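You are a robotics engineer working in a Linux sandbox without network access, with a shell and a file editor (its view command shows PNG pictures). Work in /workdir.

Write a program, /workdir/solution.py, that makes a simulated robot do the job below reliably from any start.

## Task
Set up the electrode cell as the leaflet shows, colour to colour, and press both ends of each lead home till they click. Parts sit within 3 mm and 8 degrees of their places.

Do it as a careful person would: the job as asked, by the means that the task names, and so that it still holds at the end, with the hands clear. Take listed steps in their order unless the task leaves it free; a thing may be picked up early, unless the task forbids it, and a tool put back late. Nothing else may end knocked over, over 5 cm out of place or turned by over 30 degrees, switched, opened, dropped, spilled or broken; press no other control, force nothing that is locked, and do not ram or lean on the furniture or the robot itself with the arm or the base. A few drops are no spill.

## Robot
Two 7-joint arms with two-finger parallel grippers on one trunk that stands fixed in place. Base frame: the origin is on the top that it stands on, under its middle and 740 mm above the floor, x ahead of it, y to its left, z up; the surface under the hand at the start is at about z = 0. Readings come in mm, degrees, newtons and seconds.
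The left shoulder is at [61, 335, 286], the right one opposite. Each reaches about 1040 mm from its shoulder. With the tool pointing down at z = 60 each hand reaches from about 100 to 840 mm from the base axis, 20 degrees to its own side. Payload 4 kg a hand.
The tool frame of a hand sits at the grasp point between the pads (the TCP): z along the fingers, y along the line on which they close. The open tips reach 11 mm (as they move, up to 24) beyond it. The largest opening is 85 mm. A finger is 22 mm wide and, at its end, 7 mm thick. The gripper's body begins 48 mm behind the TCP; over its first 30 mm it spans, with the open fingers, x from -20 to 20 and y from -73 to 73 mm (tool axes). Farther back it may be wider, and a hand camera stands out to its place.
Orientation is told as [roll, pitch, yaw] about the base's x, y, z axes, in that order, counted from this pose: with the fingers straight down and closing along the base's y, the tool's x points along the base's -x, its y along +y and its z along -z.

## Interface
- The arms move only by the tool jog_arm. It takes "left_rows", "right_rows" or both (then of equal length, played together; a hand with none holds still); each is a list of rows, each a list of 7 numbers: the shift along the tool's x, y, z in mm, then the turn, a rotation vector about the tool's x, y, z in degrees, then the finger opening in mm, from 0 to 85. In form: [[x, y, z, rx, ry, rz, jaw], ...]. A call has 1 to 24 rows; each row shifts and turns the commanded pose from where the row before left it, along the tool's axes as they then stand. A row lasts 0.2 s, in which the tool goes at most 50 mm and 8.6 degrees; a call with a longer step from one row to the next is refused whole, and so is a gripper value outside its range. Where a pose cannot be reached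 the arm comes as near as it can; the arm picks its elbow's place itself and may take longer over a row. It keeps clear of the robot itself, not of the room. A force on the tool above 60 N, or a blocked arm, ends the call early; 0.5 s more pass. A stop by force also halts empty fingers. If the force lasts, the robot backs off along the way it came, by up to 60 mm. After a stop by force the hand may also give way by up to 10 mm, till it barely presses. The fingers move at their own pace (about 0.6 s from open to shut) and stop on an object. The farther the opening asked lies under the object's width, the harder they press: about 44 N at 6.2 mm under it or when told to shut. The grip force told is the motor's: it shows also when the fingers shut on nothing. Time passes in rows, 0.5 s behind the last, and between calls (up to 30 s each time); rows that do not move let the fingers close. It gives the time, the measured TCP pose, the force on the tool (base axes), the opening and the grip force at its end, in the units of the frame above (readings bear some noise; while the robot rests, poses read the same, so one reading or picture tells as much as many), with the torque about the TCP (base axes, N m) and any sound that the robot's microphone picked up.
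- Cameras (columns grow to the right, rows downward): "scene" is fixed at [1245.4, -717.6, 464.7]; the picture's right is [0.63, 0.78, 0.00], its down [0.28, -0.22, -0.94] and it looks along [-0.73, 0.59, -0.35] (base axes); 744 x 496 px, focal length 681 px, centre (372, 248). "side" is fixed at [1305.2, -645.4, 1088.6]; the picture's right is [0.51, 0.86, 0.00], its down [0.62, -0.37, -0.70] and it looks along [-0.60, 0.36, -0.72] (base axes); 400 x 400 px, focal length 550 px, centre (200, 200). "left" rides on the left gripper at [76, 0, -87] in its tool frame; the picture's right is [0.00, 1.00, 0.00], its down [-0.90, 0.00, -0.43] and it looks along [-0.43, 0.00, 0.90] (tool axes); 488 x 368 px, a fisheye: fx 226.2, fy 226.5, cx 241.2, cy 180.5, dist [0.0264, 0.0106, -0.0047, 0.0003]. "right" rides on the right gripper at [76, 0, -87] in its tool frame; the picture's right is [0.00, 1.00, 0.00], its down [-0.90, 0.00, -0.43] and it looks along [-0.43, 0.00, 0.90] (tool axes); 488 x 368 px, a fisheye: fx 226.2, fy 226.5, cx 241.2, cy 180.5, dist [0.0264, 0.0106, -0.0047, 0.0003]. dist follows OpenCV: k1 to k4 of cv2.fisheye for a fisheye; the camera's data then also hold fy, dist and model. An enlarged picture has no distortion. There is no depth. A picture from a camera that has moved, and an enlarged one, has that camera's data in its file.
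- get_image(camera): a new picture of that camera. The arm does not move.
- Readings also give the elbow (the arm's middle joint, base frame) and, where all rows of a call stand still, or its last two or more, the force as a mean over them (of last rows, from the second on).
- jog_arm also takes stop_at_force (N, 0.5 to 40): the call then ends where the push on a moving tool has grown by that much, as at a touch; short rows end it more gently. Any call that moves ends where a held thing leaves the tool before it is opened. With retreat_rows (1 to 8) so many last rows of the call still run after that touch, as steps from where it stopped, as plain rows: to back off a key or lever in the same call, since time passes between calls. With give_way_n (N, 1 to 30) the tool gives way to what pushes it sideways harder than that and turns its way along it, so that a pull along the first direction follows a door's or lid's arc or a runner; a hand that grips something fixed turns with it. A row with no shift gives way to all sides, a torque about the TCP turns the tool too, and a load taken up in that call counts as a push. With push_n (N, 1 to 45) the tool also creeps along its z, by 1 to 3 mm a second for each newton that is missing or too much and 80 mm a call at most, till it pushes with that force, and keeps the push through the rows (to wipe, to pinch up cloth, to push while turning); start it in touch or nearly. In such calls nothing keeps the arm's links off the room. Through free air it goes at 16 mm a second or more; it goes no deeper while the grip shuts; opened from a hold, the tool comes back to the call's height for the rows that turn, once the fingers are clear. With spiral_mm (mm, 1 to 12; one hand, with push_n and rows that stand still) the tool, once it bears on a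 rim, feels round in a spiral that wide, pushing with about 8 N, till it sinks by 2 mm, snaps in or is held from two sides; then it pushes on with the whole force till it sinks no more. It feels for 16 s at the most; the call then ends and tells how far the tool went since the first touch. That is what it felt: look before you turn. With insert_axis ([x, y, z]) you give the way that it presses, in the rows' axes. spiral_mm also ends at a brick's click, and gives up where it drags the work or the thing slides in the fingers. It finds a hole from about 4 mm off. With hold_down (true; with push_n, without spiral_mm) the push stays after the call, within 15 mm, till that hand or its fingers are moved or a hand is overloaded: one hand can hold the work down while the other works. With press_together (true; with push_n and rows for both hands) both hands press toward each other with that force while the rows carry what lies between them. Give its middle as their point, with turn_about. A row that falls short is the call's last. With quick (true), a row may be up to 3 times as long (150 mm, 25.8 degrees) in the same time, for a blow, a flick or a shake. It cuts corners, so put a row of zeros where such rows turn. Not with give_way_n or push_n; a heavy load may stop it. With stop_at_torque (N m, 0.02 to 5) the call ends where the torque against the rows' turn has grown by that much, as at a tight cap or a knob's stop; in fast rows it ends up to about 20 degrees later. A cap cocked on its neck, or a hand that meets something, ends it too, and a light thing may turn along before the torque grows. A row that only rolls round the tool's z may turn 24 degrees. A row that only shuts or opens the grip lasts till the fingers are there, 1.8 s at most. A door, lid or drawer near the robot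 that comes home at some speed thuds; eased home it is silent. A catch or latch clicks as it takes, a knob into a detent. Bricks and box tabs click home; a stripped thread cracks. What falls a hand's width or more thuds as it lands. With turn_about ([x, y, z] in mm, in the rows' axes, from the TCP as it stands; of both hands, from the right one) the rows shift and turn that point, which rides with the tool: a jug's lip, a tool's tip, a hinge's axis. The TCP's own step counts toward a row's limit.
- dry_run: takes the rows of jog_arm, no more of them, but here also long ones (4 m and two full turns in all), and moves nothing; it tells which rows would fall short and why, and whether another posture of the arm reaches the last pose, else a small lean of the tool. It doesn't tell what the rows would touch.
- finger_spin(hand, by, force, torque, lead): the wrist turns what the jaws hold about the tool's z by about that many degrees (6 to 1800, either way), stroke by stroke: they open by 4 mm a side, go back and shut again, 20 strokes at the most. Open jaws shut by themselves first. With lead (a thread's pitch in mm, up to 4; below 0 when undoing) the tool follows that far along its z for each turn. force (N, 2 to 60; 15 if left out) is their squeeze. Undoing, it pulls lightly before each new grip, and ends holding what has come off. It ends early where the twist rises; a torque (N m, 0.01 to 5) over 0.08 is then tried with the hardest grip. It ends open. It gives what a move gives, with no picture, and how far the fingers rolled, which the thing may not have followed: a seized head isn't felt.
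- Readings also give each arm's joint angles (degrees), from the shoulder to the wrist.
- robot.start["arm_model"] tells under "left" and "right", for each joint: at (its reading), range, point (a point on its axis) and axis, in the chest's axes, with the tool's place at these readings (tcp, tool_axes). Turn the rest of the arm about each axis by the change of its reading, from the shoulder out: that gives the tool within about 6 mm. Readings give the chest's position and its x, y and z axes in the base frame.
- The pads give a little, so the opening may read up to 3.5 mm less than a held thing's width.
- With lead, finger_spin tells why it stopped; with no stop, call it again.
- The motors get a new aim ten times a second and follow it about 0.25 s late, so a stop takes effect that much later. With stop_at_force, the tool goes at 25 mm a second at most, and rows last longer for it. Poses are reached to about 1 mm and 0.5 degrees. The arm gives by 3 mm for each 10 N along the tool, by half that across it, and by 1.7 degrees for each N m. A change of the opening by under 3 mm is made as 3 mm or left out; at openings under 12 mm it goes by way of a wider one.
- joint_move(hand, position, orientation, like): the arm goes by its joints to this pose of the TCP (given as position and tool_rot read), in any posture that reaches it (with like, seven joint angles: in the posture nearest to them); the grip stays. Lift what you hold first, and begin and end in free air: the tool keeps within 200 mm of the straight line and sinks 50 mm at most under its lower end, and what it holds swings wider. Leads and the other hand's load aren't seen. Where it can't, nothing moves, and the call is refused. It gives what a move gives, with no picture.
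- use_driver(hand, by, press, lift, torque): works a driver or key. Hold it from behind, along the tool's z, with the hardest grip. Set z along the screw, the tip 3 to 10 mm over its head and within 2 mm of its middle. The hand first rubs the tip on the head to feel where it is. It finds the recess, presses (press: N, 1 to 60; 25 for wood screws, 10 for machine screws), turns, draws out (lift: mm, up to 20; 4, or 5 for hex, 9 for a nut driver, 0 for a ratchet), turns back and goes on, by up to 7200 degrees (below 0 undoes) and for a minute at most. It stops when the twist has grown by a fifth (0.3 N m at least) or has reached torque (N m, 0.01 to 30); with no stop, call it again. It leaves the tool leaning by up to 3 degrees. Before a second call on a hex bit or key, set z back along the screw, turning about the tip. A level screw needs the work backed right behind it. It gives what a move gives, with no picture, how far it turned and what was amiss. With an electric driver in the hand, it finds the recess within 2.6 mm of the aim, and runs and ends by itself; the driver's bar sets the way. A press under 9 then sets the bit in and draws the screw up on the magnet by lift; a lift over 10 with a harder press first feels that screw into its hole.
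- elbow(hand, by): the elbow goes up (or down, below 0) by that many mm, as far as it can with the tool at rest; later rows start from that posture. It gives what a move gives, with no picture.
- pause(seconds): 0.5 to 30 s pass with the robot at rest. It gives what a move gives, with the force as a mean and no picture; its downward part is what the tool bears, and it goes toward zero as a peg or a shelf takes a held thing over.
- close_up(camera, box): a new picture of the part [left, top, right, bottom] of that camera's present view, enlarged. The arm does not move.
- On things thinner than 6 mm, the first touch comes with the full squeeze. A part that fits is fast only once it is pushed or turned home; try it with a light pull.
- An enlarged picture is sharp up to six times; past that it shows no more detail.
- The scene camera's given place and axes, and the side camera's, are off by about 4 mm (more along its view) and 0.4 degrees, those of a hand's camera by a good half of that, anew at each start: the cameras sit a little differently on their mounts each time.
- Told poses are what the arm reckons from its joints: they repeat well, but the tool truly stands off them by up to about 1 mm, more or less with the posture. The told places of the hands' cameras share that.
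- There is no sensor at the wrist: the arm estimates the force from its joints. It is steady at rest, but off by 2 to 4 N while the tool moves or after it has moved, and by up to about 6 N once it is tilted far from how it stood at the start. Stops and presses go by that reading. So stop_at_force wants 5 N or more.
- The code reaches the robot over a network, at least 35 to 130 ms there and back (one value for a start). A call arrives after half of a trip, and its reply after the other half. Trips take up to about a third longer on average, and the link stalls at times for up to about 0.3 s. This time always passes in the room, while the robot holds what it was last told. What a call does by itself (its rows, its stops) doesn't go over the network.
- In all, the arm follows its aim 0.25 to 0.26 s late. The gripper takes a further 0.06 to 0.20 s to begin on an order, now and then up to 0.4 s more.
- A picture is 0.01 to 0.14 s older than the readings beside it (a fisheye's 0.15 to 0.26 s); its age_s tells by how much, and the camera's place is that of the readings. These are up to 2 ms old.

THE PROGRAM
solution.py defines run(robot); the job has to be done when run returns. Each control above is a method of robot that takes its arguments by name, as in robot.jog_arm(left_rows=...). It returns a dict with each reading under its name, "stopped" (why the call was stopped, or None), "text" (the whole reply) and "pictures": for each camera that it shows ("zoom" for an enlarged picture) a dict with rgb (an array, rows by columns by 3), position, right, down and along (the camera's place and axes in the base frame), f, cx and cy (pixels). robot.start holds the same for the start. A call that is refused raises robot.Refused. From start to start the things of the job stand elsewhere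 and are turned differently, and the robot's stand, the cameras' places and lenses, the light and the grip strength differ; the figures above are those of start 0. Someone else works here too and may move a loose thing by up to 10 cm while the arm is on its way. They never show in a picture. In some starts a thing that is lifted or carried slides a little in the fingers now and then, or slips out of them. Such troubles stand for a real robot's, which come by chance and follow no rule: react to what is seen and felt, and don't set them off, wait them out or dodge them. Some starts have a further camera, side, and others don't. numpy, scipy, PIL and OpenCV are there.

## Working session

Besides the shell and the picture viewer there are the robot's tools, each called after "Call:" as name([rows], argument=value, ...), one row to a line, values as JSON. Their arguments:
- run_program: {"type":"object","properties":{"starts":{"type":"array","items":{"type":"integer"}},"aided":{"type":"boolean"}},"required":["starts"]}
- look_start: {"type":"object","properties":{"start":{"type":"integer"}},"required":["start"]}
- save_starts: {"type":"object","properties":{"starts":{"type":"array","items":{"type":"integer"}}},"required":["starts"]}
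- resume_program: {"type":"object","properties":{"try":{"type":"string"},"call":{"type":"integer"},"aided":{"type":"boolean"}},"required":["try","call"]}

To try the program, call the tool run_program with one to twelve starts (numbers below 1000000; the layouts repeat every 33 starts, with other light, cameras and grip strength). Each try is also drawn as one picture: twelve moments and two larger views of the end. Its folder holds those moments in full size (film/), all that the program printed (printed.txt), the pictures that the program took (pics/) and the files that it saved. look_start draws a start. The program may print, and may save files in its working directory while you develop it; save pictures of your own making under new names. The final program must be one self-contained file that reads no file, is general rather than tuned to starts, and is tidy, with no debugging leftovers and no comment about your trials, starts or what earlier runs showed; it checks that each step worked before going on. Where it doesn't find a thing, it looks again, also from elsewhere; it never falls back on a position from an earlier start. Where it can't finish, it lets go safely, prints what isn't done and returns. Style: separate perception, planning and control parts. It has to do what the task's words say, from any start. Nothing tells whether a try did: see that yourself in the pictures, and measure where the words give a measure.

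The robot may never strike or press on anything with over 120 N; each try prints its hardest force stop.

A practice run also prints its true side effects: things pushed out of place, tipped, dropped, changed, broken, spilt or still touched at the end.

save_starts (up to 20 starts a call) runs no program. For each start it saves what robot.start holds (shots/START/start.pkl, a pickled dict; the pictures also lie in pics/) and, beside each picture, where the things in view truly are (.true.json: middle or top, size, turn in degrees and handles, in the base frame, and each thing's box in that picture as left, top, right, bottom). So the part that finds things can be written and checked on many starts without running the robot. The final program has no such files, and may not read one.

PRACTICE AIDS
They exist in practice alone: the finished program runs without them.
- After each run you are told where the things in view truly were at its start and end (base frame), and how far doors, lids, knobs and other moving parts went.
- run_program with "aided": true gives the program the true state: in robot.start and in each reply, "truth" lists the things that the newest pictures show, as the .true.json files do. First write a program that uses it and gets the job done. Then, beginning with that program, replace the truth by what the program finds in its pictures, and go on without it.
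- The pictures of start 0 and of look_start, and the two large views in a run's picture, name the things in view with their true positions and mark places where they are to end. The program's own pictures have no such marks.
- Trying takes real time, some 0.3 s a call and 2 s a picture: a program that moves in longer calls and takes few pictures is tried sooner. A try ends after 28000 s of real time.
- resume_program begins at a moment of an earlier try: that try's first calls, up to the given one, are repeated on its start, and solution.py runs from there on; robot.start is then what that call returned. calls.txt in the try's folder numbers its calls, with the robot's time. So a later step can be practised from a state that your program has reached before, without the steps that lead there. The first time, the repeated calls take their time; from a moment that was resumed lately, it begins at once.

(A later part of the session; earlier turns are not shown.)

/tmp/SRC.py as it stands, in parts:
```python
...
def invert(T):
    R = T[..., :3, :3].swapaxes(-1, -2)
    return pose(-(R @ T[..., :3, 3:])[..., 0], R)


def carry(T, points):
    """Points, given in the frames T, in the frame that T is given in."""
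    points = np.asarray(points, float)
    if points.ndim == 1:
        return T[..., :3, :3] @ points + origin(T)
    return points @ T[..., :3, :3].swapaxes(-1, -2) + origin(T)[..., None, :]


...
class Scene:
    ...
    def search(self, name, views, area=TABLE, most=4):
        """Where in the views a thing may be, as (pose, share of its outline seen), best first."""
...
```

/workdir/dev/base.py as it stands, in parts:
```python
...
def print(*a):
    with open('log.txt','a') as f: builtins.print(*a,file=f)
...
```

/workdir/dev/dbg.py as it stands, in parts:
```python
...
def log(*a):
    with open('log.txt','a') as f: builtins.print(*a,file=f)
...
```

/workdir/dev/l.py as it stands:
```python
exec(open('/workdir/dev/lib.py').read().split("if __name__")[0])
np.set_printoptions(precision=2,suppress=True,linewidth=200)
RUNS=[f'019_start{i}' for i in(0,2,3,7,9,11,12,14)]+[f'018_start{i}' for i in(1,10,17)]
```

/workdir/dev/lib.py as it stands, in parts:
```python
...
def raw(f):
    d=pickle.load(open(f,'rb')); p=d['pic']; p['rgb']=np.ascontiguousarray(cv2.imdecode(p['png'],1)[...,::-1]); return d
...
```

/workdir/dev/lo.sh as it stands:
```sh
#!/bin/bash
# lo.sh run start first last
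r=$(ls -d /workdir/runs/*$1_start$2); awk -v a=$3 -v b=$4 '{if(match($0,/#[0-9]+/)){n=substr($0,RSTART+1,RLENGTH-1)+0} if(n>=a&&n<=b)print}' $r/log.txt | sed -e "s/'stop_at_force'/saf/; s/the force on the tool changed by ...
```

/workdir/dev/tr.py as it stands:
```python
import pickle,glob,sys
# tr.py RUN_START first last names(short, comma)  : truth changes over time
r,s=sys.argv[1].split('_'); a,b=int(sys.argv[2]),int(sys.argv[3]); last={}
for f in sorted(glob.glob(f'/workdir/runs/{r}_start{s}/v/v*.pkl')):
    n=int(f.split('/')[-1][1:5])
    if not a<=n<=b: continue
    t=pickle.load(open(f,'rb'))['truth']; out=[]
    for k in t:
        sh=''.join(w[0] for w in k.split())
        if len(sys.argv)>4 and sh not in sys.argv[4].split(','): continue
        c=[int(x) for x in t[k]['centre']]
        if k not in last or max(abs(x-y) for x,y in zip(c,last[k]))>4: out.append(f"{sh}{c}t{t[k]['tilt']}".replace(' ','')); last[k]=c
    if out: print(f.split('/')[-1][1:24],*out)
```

```bash
cd /workdir && W=170 dev/lo.sh 044 38 260 310 | grep -v share | tail -32; ls runs/044_start38/v; RAW=1 python3 dev/ov.py 2 0.9 044_38:before,held,after,refine
```

```text
  #271 t409.8 r8 [748.5, -173.7, 139.4] [-8, 20, 148] F [1.7, -0.5, 0.1] o 17.5  
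  #274 t413.9 r11 [727.9, -127.5, 98.0] [44, 20, -161] F [2.7, -2.1, 0.3] o 17.5  
  #277 t418.2 r12 [778.0, -283.7, 139.3] [-30, 6, 176] F [1.4, 0.6, 0.3] o 17.5  
>      ends ['green plug', 'green connector'] {'green connector'} [21, 223, 134]
>#279 inspect_end green plug = True [ 846.  -202.7    6. ]z[1.0, -0.03, 0.03]y88.1 d[ 2.7  3.5 -0.2] true#279 [843, -203, 6] y-91 t90 
>#279 plan_fetch green plug = Plan(4.3 tilt 120 G[-2.6 22.4  2. ] to [ 700.2 -332.2    6. ]z[1.0, -0.03, 0.0]y88.3) 
  #280 t424.2 r1 [778.1, -283.5, 139.0] [-30, 6, 176] F [1.1, 0.2, 0.7] o 20.9  
  #281 t426.8 r6 [815.7, -204.7, 78.9] [0, 31, 178] F [0.8, 0.3, -0.2] o 20.9  
> #283 refine green plug = True [ 846.4 -202.6    6. ]z[1.0, -0.03, 0.03]y88.0 d[0.4 0.2 0. ] true#283 [843, -203, 6] y-91 t90 
  #284 t430.4 r5 [828.3, -202.3, 59.7] [0, 31, 178] F [1.0, 1.0, -0.1] o 20.9 {saf: 6.0} 
  #285 t431.8 r4 [837.3, -202.3, 44.8] [0, 32, 178] F [0.0, -1.0, 0.5] o 20.9 {saf: 6.0} 
  #286 t434.0 r8 [847.8, -202.9, 28.7] [0, 32, 178] F [0.7, 0.4, -0.3] o 20.9 {saf: 6.0} 
  #287 t435.1 r1 [847.8, -202.9, 28.6] [0, 32, 178] F [0.7, 0.1, -0.3] o 12.0  
  #288 t437.1 r7 [847.6, -202.4, 63.4] [0, 32, 178] F [0.9, 0.8, 0.0] o 12.0 {saf: 12} ['heard: thud']
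>#288 take green plug  
  #290 t439.0 r5 [700.9, -332.4, 62.7] [0, 30, 178] F [2.6, 1.6, 0.3] o 12.0  
  #291 t440.0 r2 [701.6, -332.4, 56.7] [0, 30, 178] F [1.7, -0.1, 0.1] o 12.0 {saf: 6.0} 
  #292 t440.8 r1 [701.9, -332.6, 53.7] [0, 30, 178] F [0.0, 1.0, 0.7] o 12.0 {saf: 6.0} 
  #293 t444.2 r14 [703.4, -332.3, 27.6] [0, 30, 178] F [1.9, 0.3, 1.8] o 12.0 {saf: 6.0} 
  #294 t445.0 r1 [703.3, -332.2, 27.6] [0, 30, 178] F [1.9, 0.4, 2.0] o 12.0  
  #295 t446.3 r1 [703.2, -332.5, 26.6] [0, 30, 178] F [1.6, -1.1, 0.0] o 24.5  
  #296 t447.5 r3 [692.9, -331.9, 43.8] [0, 30, 178] F [0.3, 0.1, -0.1] o 24.5  
  #297 t448.3 r1 [677.7, -331.5, 70.2] [0, 30, 178] F [1.3, 0.7, 0.1] o 24.5  
  #298 t449.3 r1 [677.7, -331.7, 70.3] [0, 30, 178] F [1.2, 0.9, 0.3] o 45.1  ['heard: thud, thud']
> #298 let_go green plug  [ 701.2 -332.     5.1]z[1.0, -0.03, -0.0]y88.6  true#298 [758, -532, -734] y-81 t90 
>#298 put_down green plug  
> end cpu 5 clock 449.3
start.pk
v0270_before.pkl
v0273_inspect_end-green-plug.pkl
v0276_inspect_end-green-plug.pkl
v0279_inspect_end-green-plug.pkl
v0283_refine-green-plug.pkl
v0289_held.pkl
v0299_after.pkl
```

View /tmp/v.png

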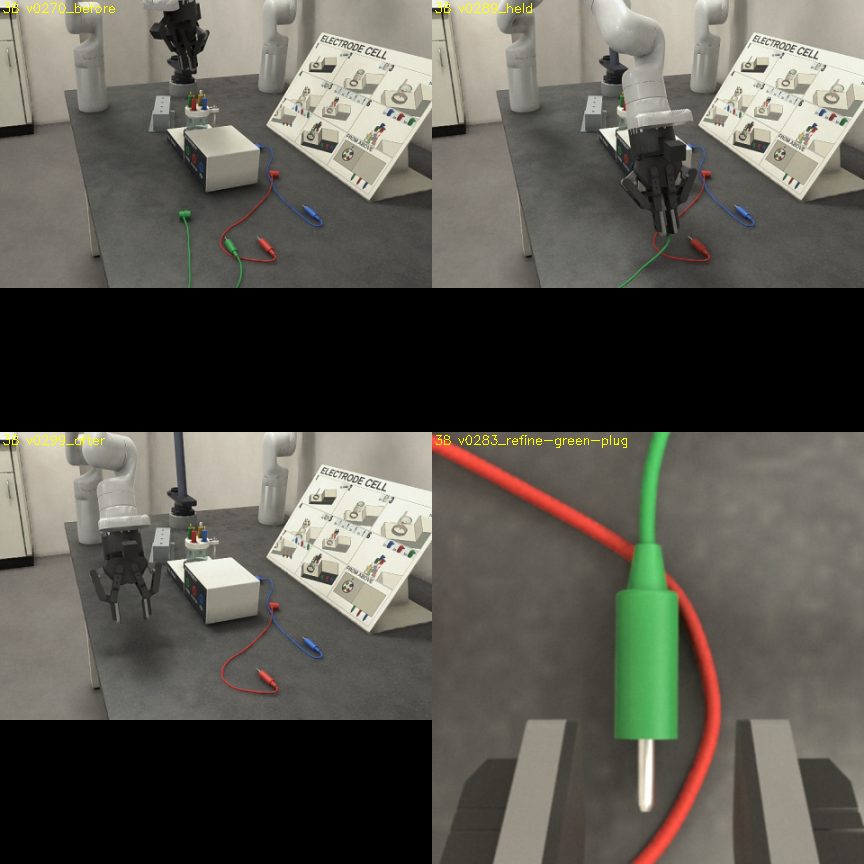

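```bash
cd /workdir && cat > dev/slips.py <<'EOF'
import glob,re,sys
for f in sorted(glob.glob('/workdir/runs/0*_start*/log.txt')):
    run=f.split('/')[-2]
    if int(run[:3])<int(sys.argv[1]): continue
    held=None; out=[]; last=None; nt=0; prev=None
    for l in open(f):
        m=re.match(r'> *#(\d+) take (.*?) *$',l)
        if m and 'TROUBLE' not in l: held=m[2]; nt+=1; o0=last; t0=prev; continue
        if re.match(r'> *#\d+ let_go',l): held=None
        m=re.match(r' +#(\d+) t([\d.]+) (\w+) (\w)(\d+) \[(.*?)\] .* o ([\d.]+)(.*)',l)
        if not m: continue
        if 'hand' not in locals() or True:
            pass
        o=float(m[7]); 
        if held is None: hand=m[4]; last=o; prev=float(m[2]); continue
        if m[4]!=hand: continue
        if o<last-0.7 or 'left the' in l or 'leaves' in l or 'slipp' in l:
            out.append(f"[take{nt} {held} #{m[1]} +{float(m[2])-t0:.0f}s {last}->{o} z{m[6].split(',')[2].strip()[:3]}]")
            if o<o0*0.6: held=None
        last=o
    if out: print(run,nt,*out)
EOF
python3 dev/slips.py 20 | cut -c1-600; grep -h -o "stopped in row.\{0,160\}" runs/042*/log.txt | sed 's/[0-9]\+/N/g' | sort | uniq -c | sort -rn | head
```

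```text
022_start0 7 [take2 magnet #97 +16s 20.1->9.9 z82.]
023_start0 12 [take2 magnet #115 +14s 19.5->11.5 z82.]
023_start11 11 [take2 magnet #120 +14s 18.0->11.6 z82.] [take9 green connector #328 +15s 15.0->11.9 z122] [take10 red connector #371 +32s 15.0->11.6 z134] [take11 blue plug #415 +18s 11.9->10.9 z70.]
023_start12 14 [take2 magnet #106 +14s 18.8->11.5 z82.]
024_start11 11 [take2 magnet #119 +16s 19.0->11.9 z82.]
024_start33 2 [take2 magnet #118 +15s 19.2->11.5 z81.]
025_start0 2 [take2 magnet #105 +6s 18.9->12.4 z131]
025_start11 15 [take2 magnet #101 +1s 18.7->16.0 z159] [take2 magnet #118 +22s 28.9->13.3 z34.] [take2 magnet #134 +44s 29.2->15.3 z35.] [take2 magnet #150 +64s 29.2->18.7 z31.] [take3 magnet #153 +68s 18.7->15.3 z158] [take3 magnet #170 +91s 29.2->18.7 z31.] [take4 magnet #182 +108s 19.7->11.9 z83.] [take15 green plug #806 +4s 11.6->3.7 z212]
025_start12 11 [take2 magnet #109 +14s 18.8->10.9 z80.] [take10 green connector #385 +74s 14.8->14.0 z135]
031_start0 2 [take2 magnet #122 +32s 30.7->18.9 z31.]
031_start12 2 [take2 magnet #118 +24s 30.8->18.5 z31.]
031_start13 2 [take2 magnet #118 +25s 30.8->18.6 z29.]
031_start14 21 [take2 magnet #141 +15s 19.6->12.0 z82.] [take3 lid #163 +3s 60.1->55.6 z161] [take3 lid #189 +39s 76.4->60.1 z28.] [take12 blue connector #500 +1s 14.8->5.6 z194] [take15 red connector #579 +5s 14.8->14.0 z535] [take17 red connector #800 +2s 15.2->4.0 z208] [take20 blue connector #916 +2s 15.2->4.0 z214]
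031_start16 4 [take2 magnet #114 +17s 30.8->18.8 z29.] [take3 magnet #236 +30s 30.8->18.4 z31.] [take4 magnet #365 +12s 30.8->18.8 z27.]
031_start19 2 [take2 magnet #118 +23s 30.4->18.9 z31.]
031_start2 5 [take1 glass #82 +2s 55.6->54.8 z114] [take2 magnet #127 +24s 30.8->18.9 z31.] [take2 magnet #128 +25s 18.9->8.9 z51.] [take3 magnet #161 +20s 18.9->18.1 z33.] [take3 magnet #165 +23s 30.0->18.1 z33.] [take5 magnet #408 +20s 30.8->18.9 z28.]
031_start3 2 [take2 magnet #118 +29s 30.9->18.9 z29.]
031_start33 2 [take2 magnet #104 +6s 18.9->16.0 z131] [take2 magnet #216 +141s 17.3->16.0 z182]
031_start5 12 [take2 magnet #118 +25s 31.7->18.9 z31.] [take3 magnet #152 +15s 19.2->11.5 z81.] [take12 red connector #502 +21s 15.4->14.7 z169]
031_start8 17 [take2 magnet #112 +16s 18.7->10.9 z81.] [take3 lid #142 +13s 70.6->69.8 z164] [take11 green connector #497 +32s 14.8->14.0 z140]
032_start0 18 [take2 magnet #111 +16s 19.5->11.5 z82.] [take12 blue connector #464 +2s 21.1->5.9 z199]
032_start10 11 [take2 magnet #110 +15s 19.2->12.0 z81.]
032_start12 18 [take2 magnet #111 +15s 19.3->11.2 z82.]
032_start13 18 [take2 magnet #187 +15s 18.6->10.6 z82.] [take17 red plug #780 +36s 11.8->9.9 z73.] [take17 red plug #782 +38s 9.9->0.0 z76.] [take18 blue plug #883 +73s 10.3->1.5 z76.]
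032_start14 20 [take2 magnet #110 +14s 18.9->11.6 z81.] [take11 red connector #425 +11s 15.2->14.4 z579]
032_start16 2 [take2 magnet #107 +9s 18.8->12.8 z105]
032_start19 18 [take2 magnet #110 +14s 19.1->10.5 z82.] [take9 red connector #316 +9s 23.9->21.2 z31.] [take12 blue connector #442 +38s 14.5->4.4 z174]
032_start2 18 [take2 magnet #119 +15s 18.9->12.4 z82.] [take9 red connector #334 +4s 14.9->14.0 z63.] [take13 blue connector #470 +5s 14.9->14.0 z535]
032_start3 20 [take2 magnet #110 +17s 18.9->11.5 z81.] [take16 green connector #703 +36s 14.1->11.5 z138]
032_start33 11 [take2 magnet #111 +15s 18.9->12.0 z80.]
032_start5 11 [take2 magnet #110 +16s 18.9->12.8 z81.]
032_start8 20 [take2 magnet #110 +15s 19.1->11.3 z82.] [take3 lid #140 +13s 70.6->69.8 z164]
037_start16 1 [take1 magnet #159 +26s 18.8->12.0 z175]
038_start16 1 [take1 magnet #159 +11s 18.0->15.2 z350]
040_start10 2 [take2 magnet #173 +15s 18.8->11.2 z82.]
042_start10 26 [take2 magnet #111 +14s 19.2->11.2 z83.]
042_start16 12 [take1 glass #74 +3s 55.6->54.8 z112] [take2 magnet #110 +15s 19.2->11.6 z82.]
042_start34 16 [take2 magnet #111 +15s 19.5->11.5 z83.]
042_start37 19 [take2 magnet #111 +15s 19.1->11.2 z82.]
042_start38 13 [take2 magnet #133 +15s 19.2->11.5 z82.]
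042_start39 23 [take2 magnet #132 +15s 18.3->12.1 z82.] [take10 red connector #380 +1s 14.9->5.6 z72.] [take23 blue connector #1258 +2s 12.1->4.0 z209]
042_start40 1 [take1 glass #74 +2s 55.9->50.9 z199]
042_start42 18 [take3 magnet #133 +15s 18.8->12.0 z82.]
042_start44 20 [take2 magnet #110 +15s 18.8->11.6 z81.] [take8 blue connector #299 +5s 14.5->10.7 z542] [take8 blue connector #398 +125s 10.4->4.3 z163] [take20 green connector #1382 +24s 14.5->13.6 z71.] [take20 green connector #1383 +27s 13.6->4.9 z236]
042_start48 18 [take3 magnet #135 +15s 19.2->11.6 z82.]
042_start50 17 [take2 magnet #137 +15s 19.2->11.6 z82.]
042_start51 2 [take2 magnet #374 +16s 19.1->12.0 z81.]
     51 stopped in row N (right hand): the force on the tool changed by as much as was asked; the commanded pose now lies on the row's line, as far along as t"]
     24 stopped in row N (left hand): the force on the tool changed by as much as was asked; the commanded pose now lies on the row's line, as far along as t"]
     16 stopped in row N (right hand): the force on the tool changed by as much as was asked; the commanded pose now lies on the row's line, as far along as "]
     12 stopped in row N (left hand): the force on the tool changed by as much as was asked; the commanded pose now lies on the row's line, as far along as th"]
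      3 stopped in row N (right hand): the held thing left the tool; the commanded pose is now the measured one']
      3 stopped in row N (right hand): the force on the tool passed its limit at N N (the readings are from after the stop); the commanded pose is now the me']
      2 stopped in row N (right hand): it sank and bears again, or is held from two sides; the commanded pose is now the measured one']
      2 stopped in row N (left hand): the held thing left the tool; the commanded pose is now the measured one']
      1 stopped in row N (left hand): it sank and bears again, or is held from two sides; the commanded pose is now the measured one']
```

```bash
cd /workdir && for s in 10 34 37 39 42 48 50; do n=$(grep '^> sketch green plug' runs/042_start$s/log.txt | wc -l); f=$(ls runs/042_start$s/v | grep survey | sed -n 5p | cut -c2-5); echo -n "042_$s:$f "; done; echo; cat dev/ov.py | head -30; cat src/b_view.py | sed -n 1,60p
```

```text
042_10:0476 042_34:0490 042_37:0489 042_39:0671 042_42:0513 042_48:0534 042_50:0549 
# ov.py cols scale run:tag,tag ... : pictures with the believed models drawn in
exec(open('/workdir/dev/l.py').read())
def overlay(f,draw=True):
    v=loadv(f); d=raw(f); im=v.rgb.copy(); P=dict(d['poses']); nm=v.name.split('-',1)[1].replace('-',' ') if '-' in v.name else ''
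    if d.get('held') is not None and draw:
        miss=[n for n in SEATS if n not in P and n not in d['seated']]
        n=nm if nm in miss else miss[0] if miss else None
        if n: show(v,KINDS[n].model,d['tool']@d['held'],im,(255,0,255),60)
    for n,T in P.items():
        if draw and n!='leaflet' and v.shows(carry(T,KINDS[n].model[0][0])).any(): show(v,KINDS[n].model,T,im,(0,255,255),60 if KINDS[n].size<50 else 200)
    return cv2.resize(im,None,fx=480/max(im.shape),fy=480/max(im.shape),interpolation=cv2.INTER_AREA),f.split('start')[1].split('/')[0]+' '+v.name
def files(specs):
    F=[]
    for a in specs:
        r,tags=a.split(':'); r=r.replace('_','_start')
        for t in tags.split(','): F+=sorted(glob.glob(f'/workdir/runs/*{r}/v/v*{t}*.pkl'))
    return F
if __name__=='__main__':
    R=[overlay(f,not os.environ.get('RAW')) for f in files(sys.argv[3:])]
    tile([r[0] for r in R],int(sys.argv[1]),float(sys.argv[2]),names=[r[1] for r in R])


# ======================================================================================
# Perception
# ======================================================================================

HUES = {"red": 2, "green": 133, "blue": -139, "yellow": 50}
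# What the inside of an outline is like against its outside: a view's layer, and a gain.
LOOKS = {"light": (0, 4.0), "dark": (0, -4.0), "pale": (0, 12.0), "dim": (0, -12.0),
         **{colour: (i + 1, 3.0) for i, colour in enumerate(HUES)}}


def optics(picture):
    """Focal lengths, centre and fisheye distortion of the camera that took a picture."""
    return (np.array([picture["f"], picture.get("fy", picture["f"])]), np.array([picture["cx"], picture["cy"]]),
            picture["dist"] if picture.get("model") == "fisheye" else None)


def camera_pose(picture):
    return pose(picture["position"], frame(picture["along"], picture["right"]))


def project(v, focal, centre, dist):
    """Pixel places of points in a camera's frame."""
    if dist is None:
        return centre + focal * v[..., :2] / np.maximum(v[..., 2:], 1e-3)
    r = np.maximum(np.hypot(v[..., :1], v[..., 1:2]), 1e-9)
    t = np.arctan2(r, v[..., 2:])
    return centre + focal * v[..., :2] / r * t * np.polyval([*dist[::-1], 1], t * t)


def colour_cast(rgb):
    """The colour of grey, which most of the room is."""
    pixels = rgb[::3, ::3].reshape(-1, 3).astype(np.float32)
    pixels = pixels[(pixels.min(1) > 30) & (pixels.max(1) < 245)]
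    return np.median(pixels / pixels.mean(1, keepdims=True), 0)


class View:
    """A picture with its camera, split into layers: brightness, and how much of each colour."""

    def __init__(self, picture, correction, cast):
        self.camera = correction @ camera_pose(picture)
        self.eye = origin(self.camera)
        self.focal, self.centre, self.dist = optics(picture)
        self.size = np.array(picture["rgb"].shape[1::-1])
        self.screen = []                                  # solids that are known to hide things from it
        r, g, b = cv2.split(cv2.GaussianBlur(picture["rgb"].astype(np.float32) / np.float32(cast), (0, 0), 0.7))
        bright = np.maximum(np.maximum(r, g), b) + 10
        u, v = (r - (g + b) / 2) / bright, (g - b) * 0.866 / bright
        layers = [(r + g + b) / 3]
        for hue in HUES.values():
            c, s, _ = np.float32(heading(hue))
            layers.append(np.clip((u * c + v * s - 1.3 * abs(v * c - u * s) - 0.08) / 0.3, 0, 1))
        self.layers = np.array(layers)

    def move(self, by):
        self.camera, self.eye = shifted(self.camera, by), self.eye + by

    def project(self, points):
```

```bash
cd /workdir && RAW=1 python3 dev/ov.py 4 0.85 042_10:0476 042_34:0490 042_37:0489 042_39:0671 042_42:0513 042_48:0534 042_50:0549; cp /tmp/v.png /tmp/v1.png; for s in 34 37 42 48; do ls runs/042_start$s/film | tail -3 | tr '\n' ' '; done; sed -n 60,290p src/b_view.py
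```

```text
09_763s.png 10_896s.png 11_1023s.png 09_813s.png 10_1006s.png 11_1163s.png 09_836s.png 10_977s.png 11_1109s.png 09_837s.png 10_981s.png 11_1145s.png     def project(self, points):
        return project((points - self.eye) @ self.camera[:3, :3], self.focal, self.centre, self.dist) - 0.5

    def shows(self, points, margin=2):
        pixels = self.project(points)
        inside = ((pixels > margin) & (pixels < self.size - 1 - margin)).all(-1)
        return inside & ~Obstacles(self.screen, -np.inf).hides(points, self.eye) if self.screen else inside

    def sample(self, layer, points):
        pixels = self.project(points)
        places = np.broadcast_arrays(layer, pixels[..., 1], pixels[..., 0])
        return ndimage.map_coordinates(self.layers, places, order=1, mode="nearest")


# ---- Models: lists of convex parts, each given by its corners and its looks ----

def disc(centre, radius, normal=Z):
    R = frame(normal, [0.3, 0.5, 0.1])
    return centre + radius * heading(np.arange(0, 360, 10 if radius > 10 else 20)) @ R.T


def rod(a, b, radius, end_radius=None):
    a, b = np.array(a, float), np.array(b, float)
    return np.r_[disc(a, radius, b - a), disc(b, end_radius or radius, b - a)]


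def block(xs, ys, zs):
    return np.stack(grid(xs, ys, zs), -1)


def outline(model, eye, count):
    """About so many points on a model's outlines: places, outward directions and looks."""
    R = frame(model[0][0].mean(0) - eye, [0.3, 0.5, 0.1])
    loops = []
    for corners, _ in model:
        v = (corners - eye) @ R
        flat = v[:, :2] / v[:, 2:]
        order = cv2.convexHull(np.float32(flat * 1000), returnPoints=False).ravel()
        order = np.r_[order, order[0]]
        loops.append((corners[order], flat[order], np.r_[0, np.cumsum(norm(np.diff(flat[order], axis=0)))]))
    step = sum(length[-1] for _, _, length in loops) / count
    places, tangents, parts = [], [], []
    for i, (corners, _, length) in enumerate(loops):
        s = np.arange(step / 2, length[-1], step)
        k = np.searchsorted(length, s) - 1
        side = corners[k + 1] - corners[k]
        places.append(corners[k] + side * ((s - length[k]) / (length[k + 1] - length[k]))[:, None])
        tangents.append(side)
        parts.append(np.full(len(s), i))
    places, tangents, parts = map(np.concatenate, (places, tangents, parts))
    looks = np.array([LOOKS[name] for _, name in model])[parts]
    v = (places - eye) @ R
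    keep = np.ones(len(places), bool)
    for i, (_, flat, _) in enumerate(loops):              # parts that look alike merge
        alike = np.flatnonzero((looks == LOOKS[model[i][1]]).all(1) & (parts != i))
        side, off = unit(np.diff(flat, axis=0)), (v[alike, :2] / v[alike, 2:])[:, None] - flat[:-1]
        keep[alike] &= (side[:, 0] * off[..., 1] - side[:, 1] * off[..., 0] < -0.002).any(1)
    return places[keep], unit(np.cross(tangents, places - eye))[keep], looks[keep]


def find_edges(view, places, outward, looks, reach):
    """How far outward of each place its edge lies in the picture, and how clear it is (0 to 1)."""
    pixel = norm(places - view.eye) / view.focal[0]
    step = np.maximum(reach / 6, 0.9 * pixel)
    s = np.arange(-8, 9) * step[:, None]
    values = view.sample(looks[:, :1], places[:, None] + s[..., None] * outward[:, None])
    inner, outer = values[:, :-2], values[:, 2:]
    drop = (inner - outer) * looks[:, 1:]
    contrast = np.tanh(drop / np.where(looks[:, :1] == 0, (inner + outer) / 2 + 15, 1))[:, 1:-1]
    before, at, after = drop[:, :-2], drop[:, 1:-1], drop[:, 2:]
    contrast = np.where((at >= before) & (at > after), np.maximum(contrast, 0), 0)
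    best = (np.arange(len(places)), (contrast * np.exp(-(np.arange(-6, 7) / 6) ** 2)).argmax(1))
    fine = (after - before)[best] / np.maximum(2 * (2 * at - before - after)[best], 1e-6)
    return s[:, 2:-2][best] + np.clip(fine, -0.5, 0.5) * step, contrast[best], pixel


def fit(model, views, guess, spread, reaches, axes=np.eye(3), count=160):
    """Move a model from a guess onto its edges in the views. Gives the pose and the share of the
    outline that the views bear out.

    The spread tells how far off the guess may be, along and about the axes. The edges are sought
    within each of the reaches in turn.
    """
    spread = np.array(spread) * np.r_[1, 1, 1, np.radians([1, 1, 1])]
    T, moved, share = guess, np.zeros(6), 0.0
    for reach in reaches:
        rows = []
        for view in views:
            places, outward, looks = outline(model, carry(invert(T), view.eye), count)
            places, outward = carry(T, places), outward @ T[:3, :3].T
            seen = view.shows(places)
            places, outward = places[seen], outward[seen]
            rows.append(np.column_stack([outward @ axes, np.cross(places - origin(T), outward) @ axes,
                                         *find_edges(view, places, outward, looks[seen], reach)]))
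        rows = np.concatenate(rows)
        J, (off, clear, pixel) = rows[:, :6] * spread, rows[:, 6:].T
        width, change = np.maximum(reach / 3, pixel), np.zeros(6)
        for _ in range(4):
            weight = clear / (1 + ((off - J @ change) / width) ** 2) ** 2 / (3 * width) ** 2
            change = np.linalg.solve(J.T * weight @ J + np.eye(6), J.T * weight @ off - moved)
        moved += change
        shift, twist = (change * spread).reshape(2, 3) @ axes.T
        T = pose(origin(T) + shift, turn(unit(twist), np.degrees(norm(twist))) @ T[:3, :3])
        share = (clear * np.exp(-((off - J @ change) / (1.5 * width)) ** 2)).sum() / max(len(rows), 0.6 * count)
    return T, share


def best_fit(model, views, guesses, spread, reach, axes=np.eye(3)):
    """The best fit from several guesses, whose outlines may be up to the reach off."""
    pixel = min(norm(origin(guesses[0]) - view.eye) / view.focal[0] for view in views)
    reaches = np.geomspace(reach, max(2 * pixel, 1.2), 8)
    if len(guesses) > 3:
        shares = [fit(model, views, T, spread, reaches[:3], axes, 80)[1] for T in guesses]
        guesses = [guesses[i] for i in np.argsort(shares)[::-1][:max(3, len(guesses) // 6)]]
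    return max((fit(model, views, T, spread, reaches, axes) for T in guesses), key=lambda found: found[1])


def calibrate(series, height):
    """From where a hand's camera is told to be to where it is, in the tool frame.

    Each series holds tool poses that differ only in their roll, and where one mark of known height
    was seen from each. Through a camera that is put right, the mark stays in its place.
    """
    count = 6 + 3 * len(series)
    rows = [np.c_[np.diag([0.4] * 3 + [230.0] * 3), np.zeros((6, count - 5))]]
    for i, sightings in enumerate(series):
        mark = np.eye(count)[6 + 3 * i:9 + 3 * i]
        rows.append(1.4 * np.r_[mark[2], height])
        for tool, seen in sightings:
            R, ray = tool[:3, :3], seen - origin(tool @ CAMERA)
            change = np.c_[R, np.cross(R.T, ray).T, np.zeros((3, count - 6))]
            rows.append((7 * np.eye(3) - 6 * np.outer(unit(ray), unit(ray))) @ np.c_[change - mark, -seen])
    rows = np.vstack(rows)
    shift, twist = np.linalg.lstsq(rows[:, :-1], rows[:, -1], rcond=None)[0][:6].reshape(2, 3)
    return pose(origin(CAMERA) + shift, turn(unit(twist), np.degrees(norm(twist)))) @ pose(-origin(CAMERA))


def spots(view, look, height, radius, inner, area):
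    """Places at this height that look like a disc or a ring, as (strength, place)."""
    cell = max(1.5, (radius - inner) / 6)
    xs, ys = (np.arange(low, high, cell) for low, high in area)
    places = np.stack(np.broadcast_arrays(xs[:, None], ys, height), -1)
    layer, gain = LOOKS[look]
    x, y = np.moveaxis(np.float32(view.project(places)), -1, 0)
    values = cv2.remap(view.layers[layer], x, y, cv2.INTER_LINEAR, borderMode=cv2.BORDER_REPLICATE)
    count = int((1.4 * radius + 6) / cell)
    r = np.hypot(*np.ogrid[-count:count + 1, -count:count + 1]) * cell
    inside = (r < radius) & (r >= inner)
    if layer > 0:
        kernel = np.exp(-(r / radius) ** 2)
        kernel /= kernel.sum()
    else:
        around = ~inside & (r < count * cell) & (r > inner / 1.4)
        kernel = inside / inside.sum() - around / around.sum()
        values = np.log(values + 15) * np.float32(np.sign(gain))
        if inner:
            values = np.tanh(abs(gain) * ndimage.white_tophat(values, int(2.5 * (radius - inner) / cell)))
    strength = cv2.filter2D(values, -1, np.float32(kernel))
    strength *= (x > 0) & (y > 0) & (x < view.size[0]) & (y < view.size[1])
    peaks = (strength == ndimage.maximum_filter(strength, 2 * int((radius + 8) / cell) + 1)) & (strength > 0.1)
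    return list(zip(strength[peaks], places[peaks]))


def colour_depth(view, colour):
    """How many pixels each one lies inside a colour; below zero outside it. A cable across it doesn't count."""
    mask = np.uint8(view.layers[LOOKS[colour][0]] > 0.4)
    crossed = cv2.dilate(np.uint8(np.delete(view.layers, [0, LOOKS[colour][0]], 0).max(0) > 0.4), np.ones((5, 5), np.uint8))
    mask |= crossed & cv2.morphologyEx(mask, cv2.MORPH_CLOSE, cv2.getStructuringElement(cv2.MORPH_ELLIPSE, (21, 21)))
    return cv2.distanceTransform(mask, cv2.DIST_L2, 5) - cv2.distanceTransform(1 - mask, cv2.DIST_L2, 5)


def depth_at(views, depths, places):
    """How far places lie inside a colour in each of the views."""
    return np.array([ndimage.map_coordinates(depth.T, np.moveaxis(view.project(places), -1, 0), order=1)
                     * norm(places - view.eye) / view.focal[0] for view, depth in zip(views, depths)])


def hidden(views, places):
    return ~np.array([view.shows(places) for view in views])


def coloured_places(colour, views):
    """Places along the middle of whatever has this colour, cables included: rows of x, y, z and radius.
    Every view has to show the colour at such a place, unless it is hidden from it."""
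    depths, places, radii = [colour_depth(view, colour) for view in views], [], []
    for view, depth in zip(views, depths):
        row, column = np.argwhere((depth > 1) & (depth > ndimage.maximum_filter(depth, 3) - 0.6))[::2].T
        rays = np.c_[(np.c_[column, row] + 0.5 - view.centre) / view.focal, np.ones(len(row))] @ view.camera[:3, :3].T
        lines = view.eye + rays[:, None] * ((np.arange(1, 165, 1.5) - view.eye[2]) / rays[:, 2:])[..., None]
        sizes = np.maximum(depth_at(views, depths, lines), 0)
        best = np.sqrt(np.minimum(sizes, depth[row, column, None] / 1.5)).sum(0).argmax(1)
        places.append(lines[np.arange(len(best)), best])
        radii.append(sizes[:, np.arange(len(best)), best])
    places, radii = np.concatenate(places), np.concatenate(radii, 1)
    shown = radii > 0.3
    rows = np.c_[places, np.where(shown, radii, np.inf).min(0)][(shown | hidden(views, places)).all(0) & (shown.sum(0) > 1)]
    rows = rows[np.argsort(-rows[:, 3])]
    rows = rows[np.unique(rows[:, :3] // 3, axis=0, return_index=True)[1]]
    return rows[(norm(rows[:, None, :3] - rows[:, :3]) < 8).sum(1) > 2]


class Cord(NamedTuple):
    """A stretch of cable from an end on."""
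    places: np.ndarray
    directions: np.ndarray
    lengths: np.ndarray                 # from that end
    errors: np.ndarray                  # about how far each place may be off


def trace_cable(colour, views, solid, starts, directions, step=4.0):
    """Follow a cable from the likeliest of the starts, on the smooth line that the views bear out best."""
    depths = [colour_depth(view, colour) for view in views]
    bends = np.r_[[Z], heading(*grid(np.arange(0, 360, 45), [83, 73, 58]))]
    paths, costs = starts[:, None], np.zeros(len(starts))
    for _ in range(40):
        ways = bends @ frame(directions, [0.3, 0.5, 0.1]).swapaxes(1, 2)
        places = paths[:, -1:] + step * ways
        misfit = np.clip(1.3 - depth_at(views, depths, places), 0, np.where(hidden(views, paths[:, -1]), 0.8, 3)[..., None])
        costs = (costs[:, None] + misfit.sum(0) + (angle(bends, Z) / 17) ** 2 / 2 + places[..., 2] / 400
                 + np.maximum(1.5 - solid.distance(places, 5), 0)).ravel()
        order = np.argsort(costs)[:2000]
        states = np.c_[places.reshape(-1, 3)[order] / 1.2, ways.reshape(-1, 3)[order] * 4]
        order = order[np.sort(np.unique(np.round(states), axis=0, return_index=True)[1])[:250]]
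        paths = np.concatenate([paths[order // len(bends)], places.reshape(-1, 1, 3)[order]], 1)
        directions, costs = ways.reshape(-1, 3)[order], costs[order]
    path = paths[0]
    directions = unit(np.gradient(ndimage.uniform_filter1d(path, 3, axis=0, mode="nearest"), axis=0))
    across = unit(np.cross(directions, [path - view.eye for view in views]))
    across *= (depth_at(views, depths, path) > 0)[..., None]
    known = np.linalg.eigvalsh(np.einsum("vpi,vpj->pij", across, across))[:, 1]
    return Cord(path, directions, step * np.arange(len(path)), 0.7 / np.sqrt(np.maximum(known, 1e-6)))
```

View /tmp/v1.png

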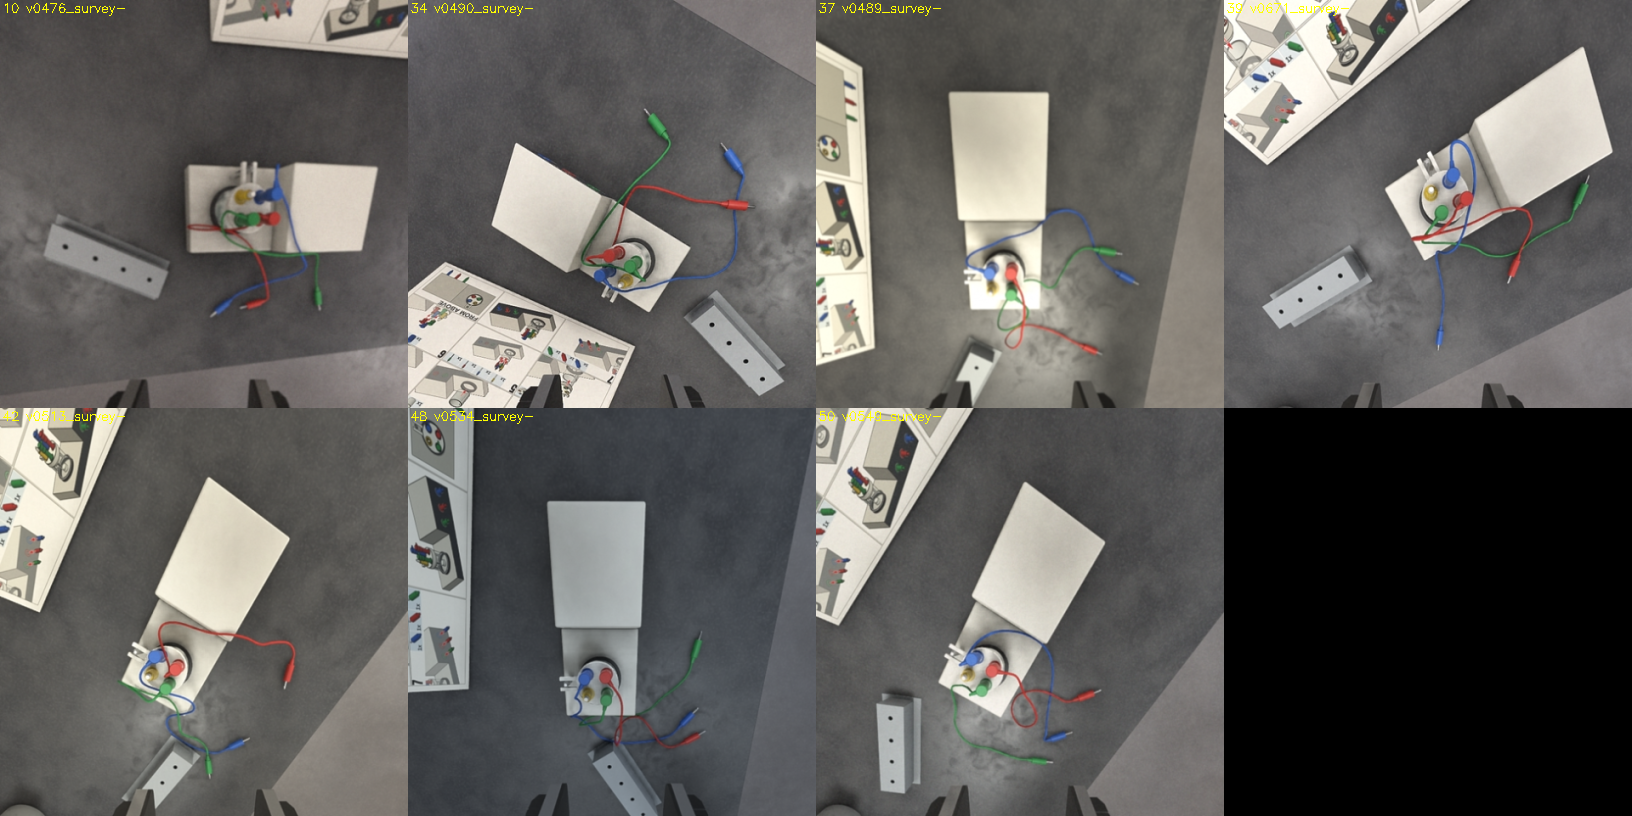

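```bash
cd /workdir && cat > dev/t33.py <<'EOF'
exec(open('/workdir/dev/l.py').read())
import re
for f in sorted(glob.glob(f'/workdir/runs/{sys.argv[1]}_start*/log.txt')):
    L=open(f).read().split('\n'); d=f[:-7]; dumps=sorted(glob.glob(d+'v/v*.pkl'))
    for i,l in enumerate(L):
        m=re.match(r'> #(\d+) lay_out (\w+) connector *$',l)
        if not m: continue
        p=re.search(r'\[(.*?)\]',L[i-1]); 
        if not p: continue
        p=np.array(eval(p[0])); n=int(m[1])
        chk=[x for x in dumps if int(x.split('/')[-1][1:5])>n and f'check-{m[2]}-conn' in x]
        sv=[x for x in dumps if int(x.split('/')[-1][1:5])>n and 'survey' in x]
        if not chk or not sv: continue
        D=raw(sv[0]); P=D['poses']['potentiostat']; t=D['truth'][m[2]+' plug']; c=raw(chk[0])['truth'][m[2]+' connector']; c2=D['truth'][m[2]+' connector']
        a=carry(invert(P),p)[:2]; b=carry(invert(P),np.array(t['centre']))[:2]; py=np.degrees(np.arctan2(P[1,0],P[0,0]))
        w=lambda y:int((y-py+180)%360-180)
        print(f.split('/')[-2][4:],m[2],'hand',a.round(),'plug',b.round(),'d',(b-a).round(),'tail',w(c['yaw']),'->',w(c2['yaw']))
EOF
python3 dev/t33.py 042; cat dev/l.py | head -20
```

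```text
start10 blue hand [-129. -214.] plug [ -80. -162.] d [49. 52.] tail 99 -> 91
start10 red hand [ -10. -214.] plug [ -16. -160.] d [-6. 53.] tail -170 -> 167
start10 green hand [ 111. -215.] plug [ 127. -159.] d [16. 57.] tail 164 -> 164
start16 blue hand [-130. -215.] plug [-69.  91.] d [ 61. 305.] tail 136 -> 145
start16 green hand [ -69. -215.] plug [ -60. -188.] d [ 8. 26.] tail -106 -> -106
start34 blue hand [-129. -216.] plug [-122. -183.] d [ 7. 33.] tail 161 -> 161
start34 green hand [ -10. -215.] plug [  -5. -172.] d [ 4. 43.] tail 160 -> 161
start34 red hand [-191. -214.] plug [-166. -140.] d [25. 74.] tail 33 -> 33
start37 blue hand [-130. -214.] plug [ -90. -214.] d [40.  1.] tail 73 -> 73
start37 green hand [ -11. -214.] plug [ -46. -176.] d [-36.  39.] tail -129 -> -129
start37 red hand [-190. -215.] plug [-226. -163.] d [-36.  52.] tail -151 -> -151
start38 blue hand [-130. -215.] plug [ -95. -169.] d [35. 46.] tail 23 -> 9
start38 red hand [ -10. -214.] plug [ -36. -165.] d [-26.  49.] tail -136 -> -136
start39 green hand [-129. -214.] plug [127. -94.] d [256. 120.] tail 153 -> -157
start39 red hand [  -8. -216.] plug [ -13. -151.] d [-5. 65.] tail -168 -> -161
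start39 blue hand [-191. -215.] plug [-185. -199.] d [ 6. 16.] tail 67 -> 67
start42 blue hand [-130. -216.] plug [-144. -175.] d [-14.  40.] tail 162 -> 162
start42 red hand [ -10. -216.] plug [   7. -181.] d [17. 35.] tail 152 -> 152
start42 green hand [-190. -214.] plug [-214. -153.] d [-24.  61.] tail 161 -> 161
start44 blue hand [-129. -214.] plug [-150. -275.] d [-21. -61.] tail -77 -> -77
start44 red hand [ -70. -216.] plug [ -64. -273.] d [  6. -58.] tail -143 -> -134
start44 green hand [-190. -216.] plug [-187. -237.] d [  3. -21.] tail -171 -> -142
start44 green hand [-190. -216.] plug [-187. -237.] d [  3. -21.] tail -141 -> -142
start44 green hand [-189. -215.] plug [ 196. -223.] d [385.  -7.] tail 162 -> 162
start48 blue hand [-129. -216.] plug [-152. -160.] d [-23.  57.] tail 152 -> 152
start48 green hand [  -8. -216.] plug [ -30. -161.] d [-22.  55.] tail 170 -> 169
start48 red hand [-188. -214.] plug [-190. -174.] d [-2. 41.] tail -141 -> -141
start50 blue hand [-129. -215.] plug [-121. -174.] d [ 8. 41.] tail 149 -> 143
start50 red hand [  -9. -215.] plug [ -32. -173.] d [-23.  41.] tail -68 -> -67
start50 green hand [-190. -214.] plug [-183. -170.] d [ 7. 44.] tail 140 -> 140
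exec(open('/workdir/dev/lib.py').read().split("if __name__")[0])
np.set_printoptions(precision=2,suppress=True,linewidth=200)
RUNS=[f'019_start{i}' for i in(0,2,3,7,9,11,12,14)]+[f'018_start{i}' for i in(1,10,17)]
```

```bash
cd /workdir && python3 dev/sum.py 032 5 | cut -c1-600; python3 dev/sum.py 042 16 38| cut -c1-700; grep -n heard runs/032_start5/log.txt runs/031_start5/log.txt runs/042_start16/log.txt runs/042_start38/log.txt| grep thud | cut -c1-150; python3 dev/tr.py 032_5 0 700 gc,gp,rc,rp,bc,bp | head -12;  python3 dev/tr.py 042_16 0 700 gc,gp,rc,rp,bc,bp | head -12
```

```text
5: gl ma li ye be re ge bcFH.. rcF.. gc?#475[isn't found] gc#508[isn't found] gc??#553[isn't found] gc??#598[isn't found] gc??#646[isn't found] gc#679[isn't found] gc#712[isn't found] gc??#764[isn't found]  | ['764'] end cpu 53 clock 1101.4 Given up, as the green connector isn't found. Not done: green connector, blue plug, green plug, red plug
16: gl ma li ye be res ge REFUSED joint_move was refused: it found no way there; nothing moved REFUSED joint_move was refused: it found no way there; nothing moved REFUSED joint_move was refused: it found no way there; nothing moved REFUSED joint_move was refused: it found no way there; nothing moved REFUSED joint_move was refused: it found no way there; nothing moved REFUSED joint_move was refused: it found no way there; nothing moved REFUSED joint_move was refused: it found no way there; nothing moved REFUSED joint_move was refused: it found no way there; nothing moved REFUSED joint_move was refused: it found no way there; nothing moved REFUSED joint_move was refused: it found no way there
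38: gl#68[isn't where it was] gl ma lis yes be re ge bcFFF.. rcF.. gc???#540[isn't found] gc??#585[isn't found] gc#618[isn't found] gc??#667[isn't found] gc??#718[isn't found] gc??#769[isn't found] gc??#820[isn't found] gc?#859[isn't found]  | ['859'] end cpu 77 clock 1288.3 Given up, as the green connector isn't found. Not done: green connector, blue plug, green plug, red plug
runs/032_start5/log.txt:285:  #267 t380.5 jog_a r15 [511.0, -246.9, 63.9] [-10, 0, 116] F [0.3, 0.0, -0.5] o 14.7  ['heard: thud, thud']
runs/031_start5/log.txt:126:  #124 t178.6 jog_a r6 [554.5, -218.3, 112.2] [10, 10, -112] F [0.3, -0.5, -0.7] o 12.2  ['heard: thud', 'stopped in row 6
runs/031_start5/log.txt:414:  #375 t537.5 jog_a r1 [514.9, 26.0, 27.7] [0, -18, 173] F [-0.4, 0.7, 1.5] o 14.7  ['heard: thud']
runs/031_start5/log.txt:415:  #376 t539.4 jog_a r7 [515.0, 26.1, 63.6] [0, -18, 173] F [-0.5, 0.2, -0.9] o 14.7 {'stop_at_force': 12} ['heard: thud']
runs/042_start16/log.txt:288:  #261 t396.1 jog_a r1 [470.4, 11.8, 27.4] [0, -2, 141] F [-1.6, 1.2, 1.5] o 14.8  ['heard: thud']
runs/042_start16/log.txt:289:  #262 t398.3 jog_a r8 [469.9, 12.3, 62.9] [0, -2, 141] F [-1.3, -0.5, -1.0] o 14.8 {'stop_at_force': 12} ['heard: thud, 
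runs/042_start16/log.txt:350:  #319 t486.5 jog_a r10 [398.6, -332.3, 579.5] [0, 45, -168] F [-0.6, 3.3, -0.2] o 14.4  ['heard: thud']
runs/042_start38/log.txt:317:  #285 t434.6 jog_a r7 [512.9, 25.2, 64.5] [0, -19, 173] F [0.7, -0.5, 0.0] o 14.9 {'stop_at_force': 12} ['heard: thud, t
0009_survey-.pkl gc[289,-285,30]t0 gc[734,-246,7]t90 gp[843,-203,6]t90 rc[655,-10,8]t90 rp[859,-147,6]t90 bc[518,28,8]t90 bp[801,-18,6]t90
0076_in_hand-glass.pkl gc[456,-117,92]t0
0086_check-glass.pkl gc[455,-117,65]t0
0278_inspect_end-blue-c gc[762,-203,-734]t90 gp[861,-523,-734]t90 rc[663,-24,8]t90 rp[836,-267,6]t90 bc[526,-257,8]t90 bp[761,-44,6]t90
0307_attempt-blue-conne bc[517,-329,8]t90 bp[727,-94,6]t90
0332_sight-blue-connect bc[467,-106,173]t3 bp[424,-299,6]t90
0356_check-blue-connect bc[465,-105,148]t1
0389_inspect_end-red-co rc[640,-302,8]t90 rp[829,-264,6]t90
0412_sight-red-connecto rc[468,-132,176]t4 rp[500,-277,10]t103
0439_check-red-connecto rc[466,-132,148]t1 rp[499,-265,6]t90
0009_survey-.pkl gc[276,-17,30]t0 gc[622,-16,8]t90 gp[714,-290,6]t90 rc[587,-324,7]t90 rp[811,-239,6]t90 bc[481,6,8]t90 bp[733,-84,6]t90
0076_in_hand-glass.pkl gc[454,-120,91]t1
0086_check-glass.pkl gc[455,-117,65]t0
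0274_inspect_end-blue-c gc[642,-49,11]t153 gp[959,-46,6]t90 rc[1948,442,9]t89 rp[2090,262,6]t90 bc[464,-253,9]t88 bp[671,-3,14]t58
0301_inspect_end-blue-c gc[545,-49,26]t152 gp[827,-47,6]t90 bc[410,-319,7]t90 bp[553,-23,20]t38
0327_sight-blue-connect gc[714,-107,14]t118 bc[471,-101,174]t10 bp[500,-202,13]t62
0338_sight-blue-connect bp[461,-26,6]t90
0364_check-blue-connect bc[465,-99,148]t3
0411_inspect_end-green- gc[695,-331,11]t90 gp[731,-173,6]t90
0433_sight-green-connec gc[444,-133,173]t6 gp[471,-305,6]t90
0471_check-green-connec gc[441,-134,148]t3
```

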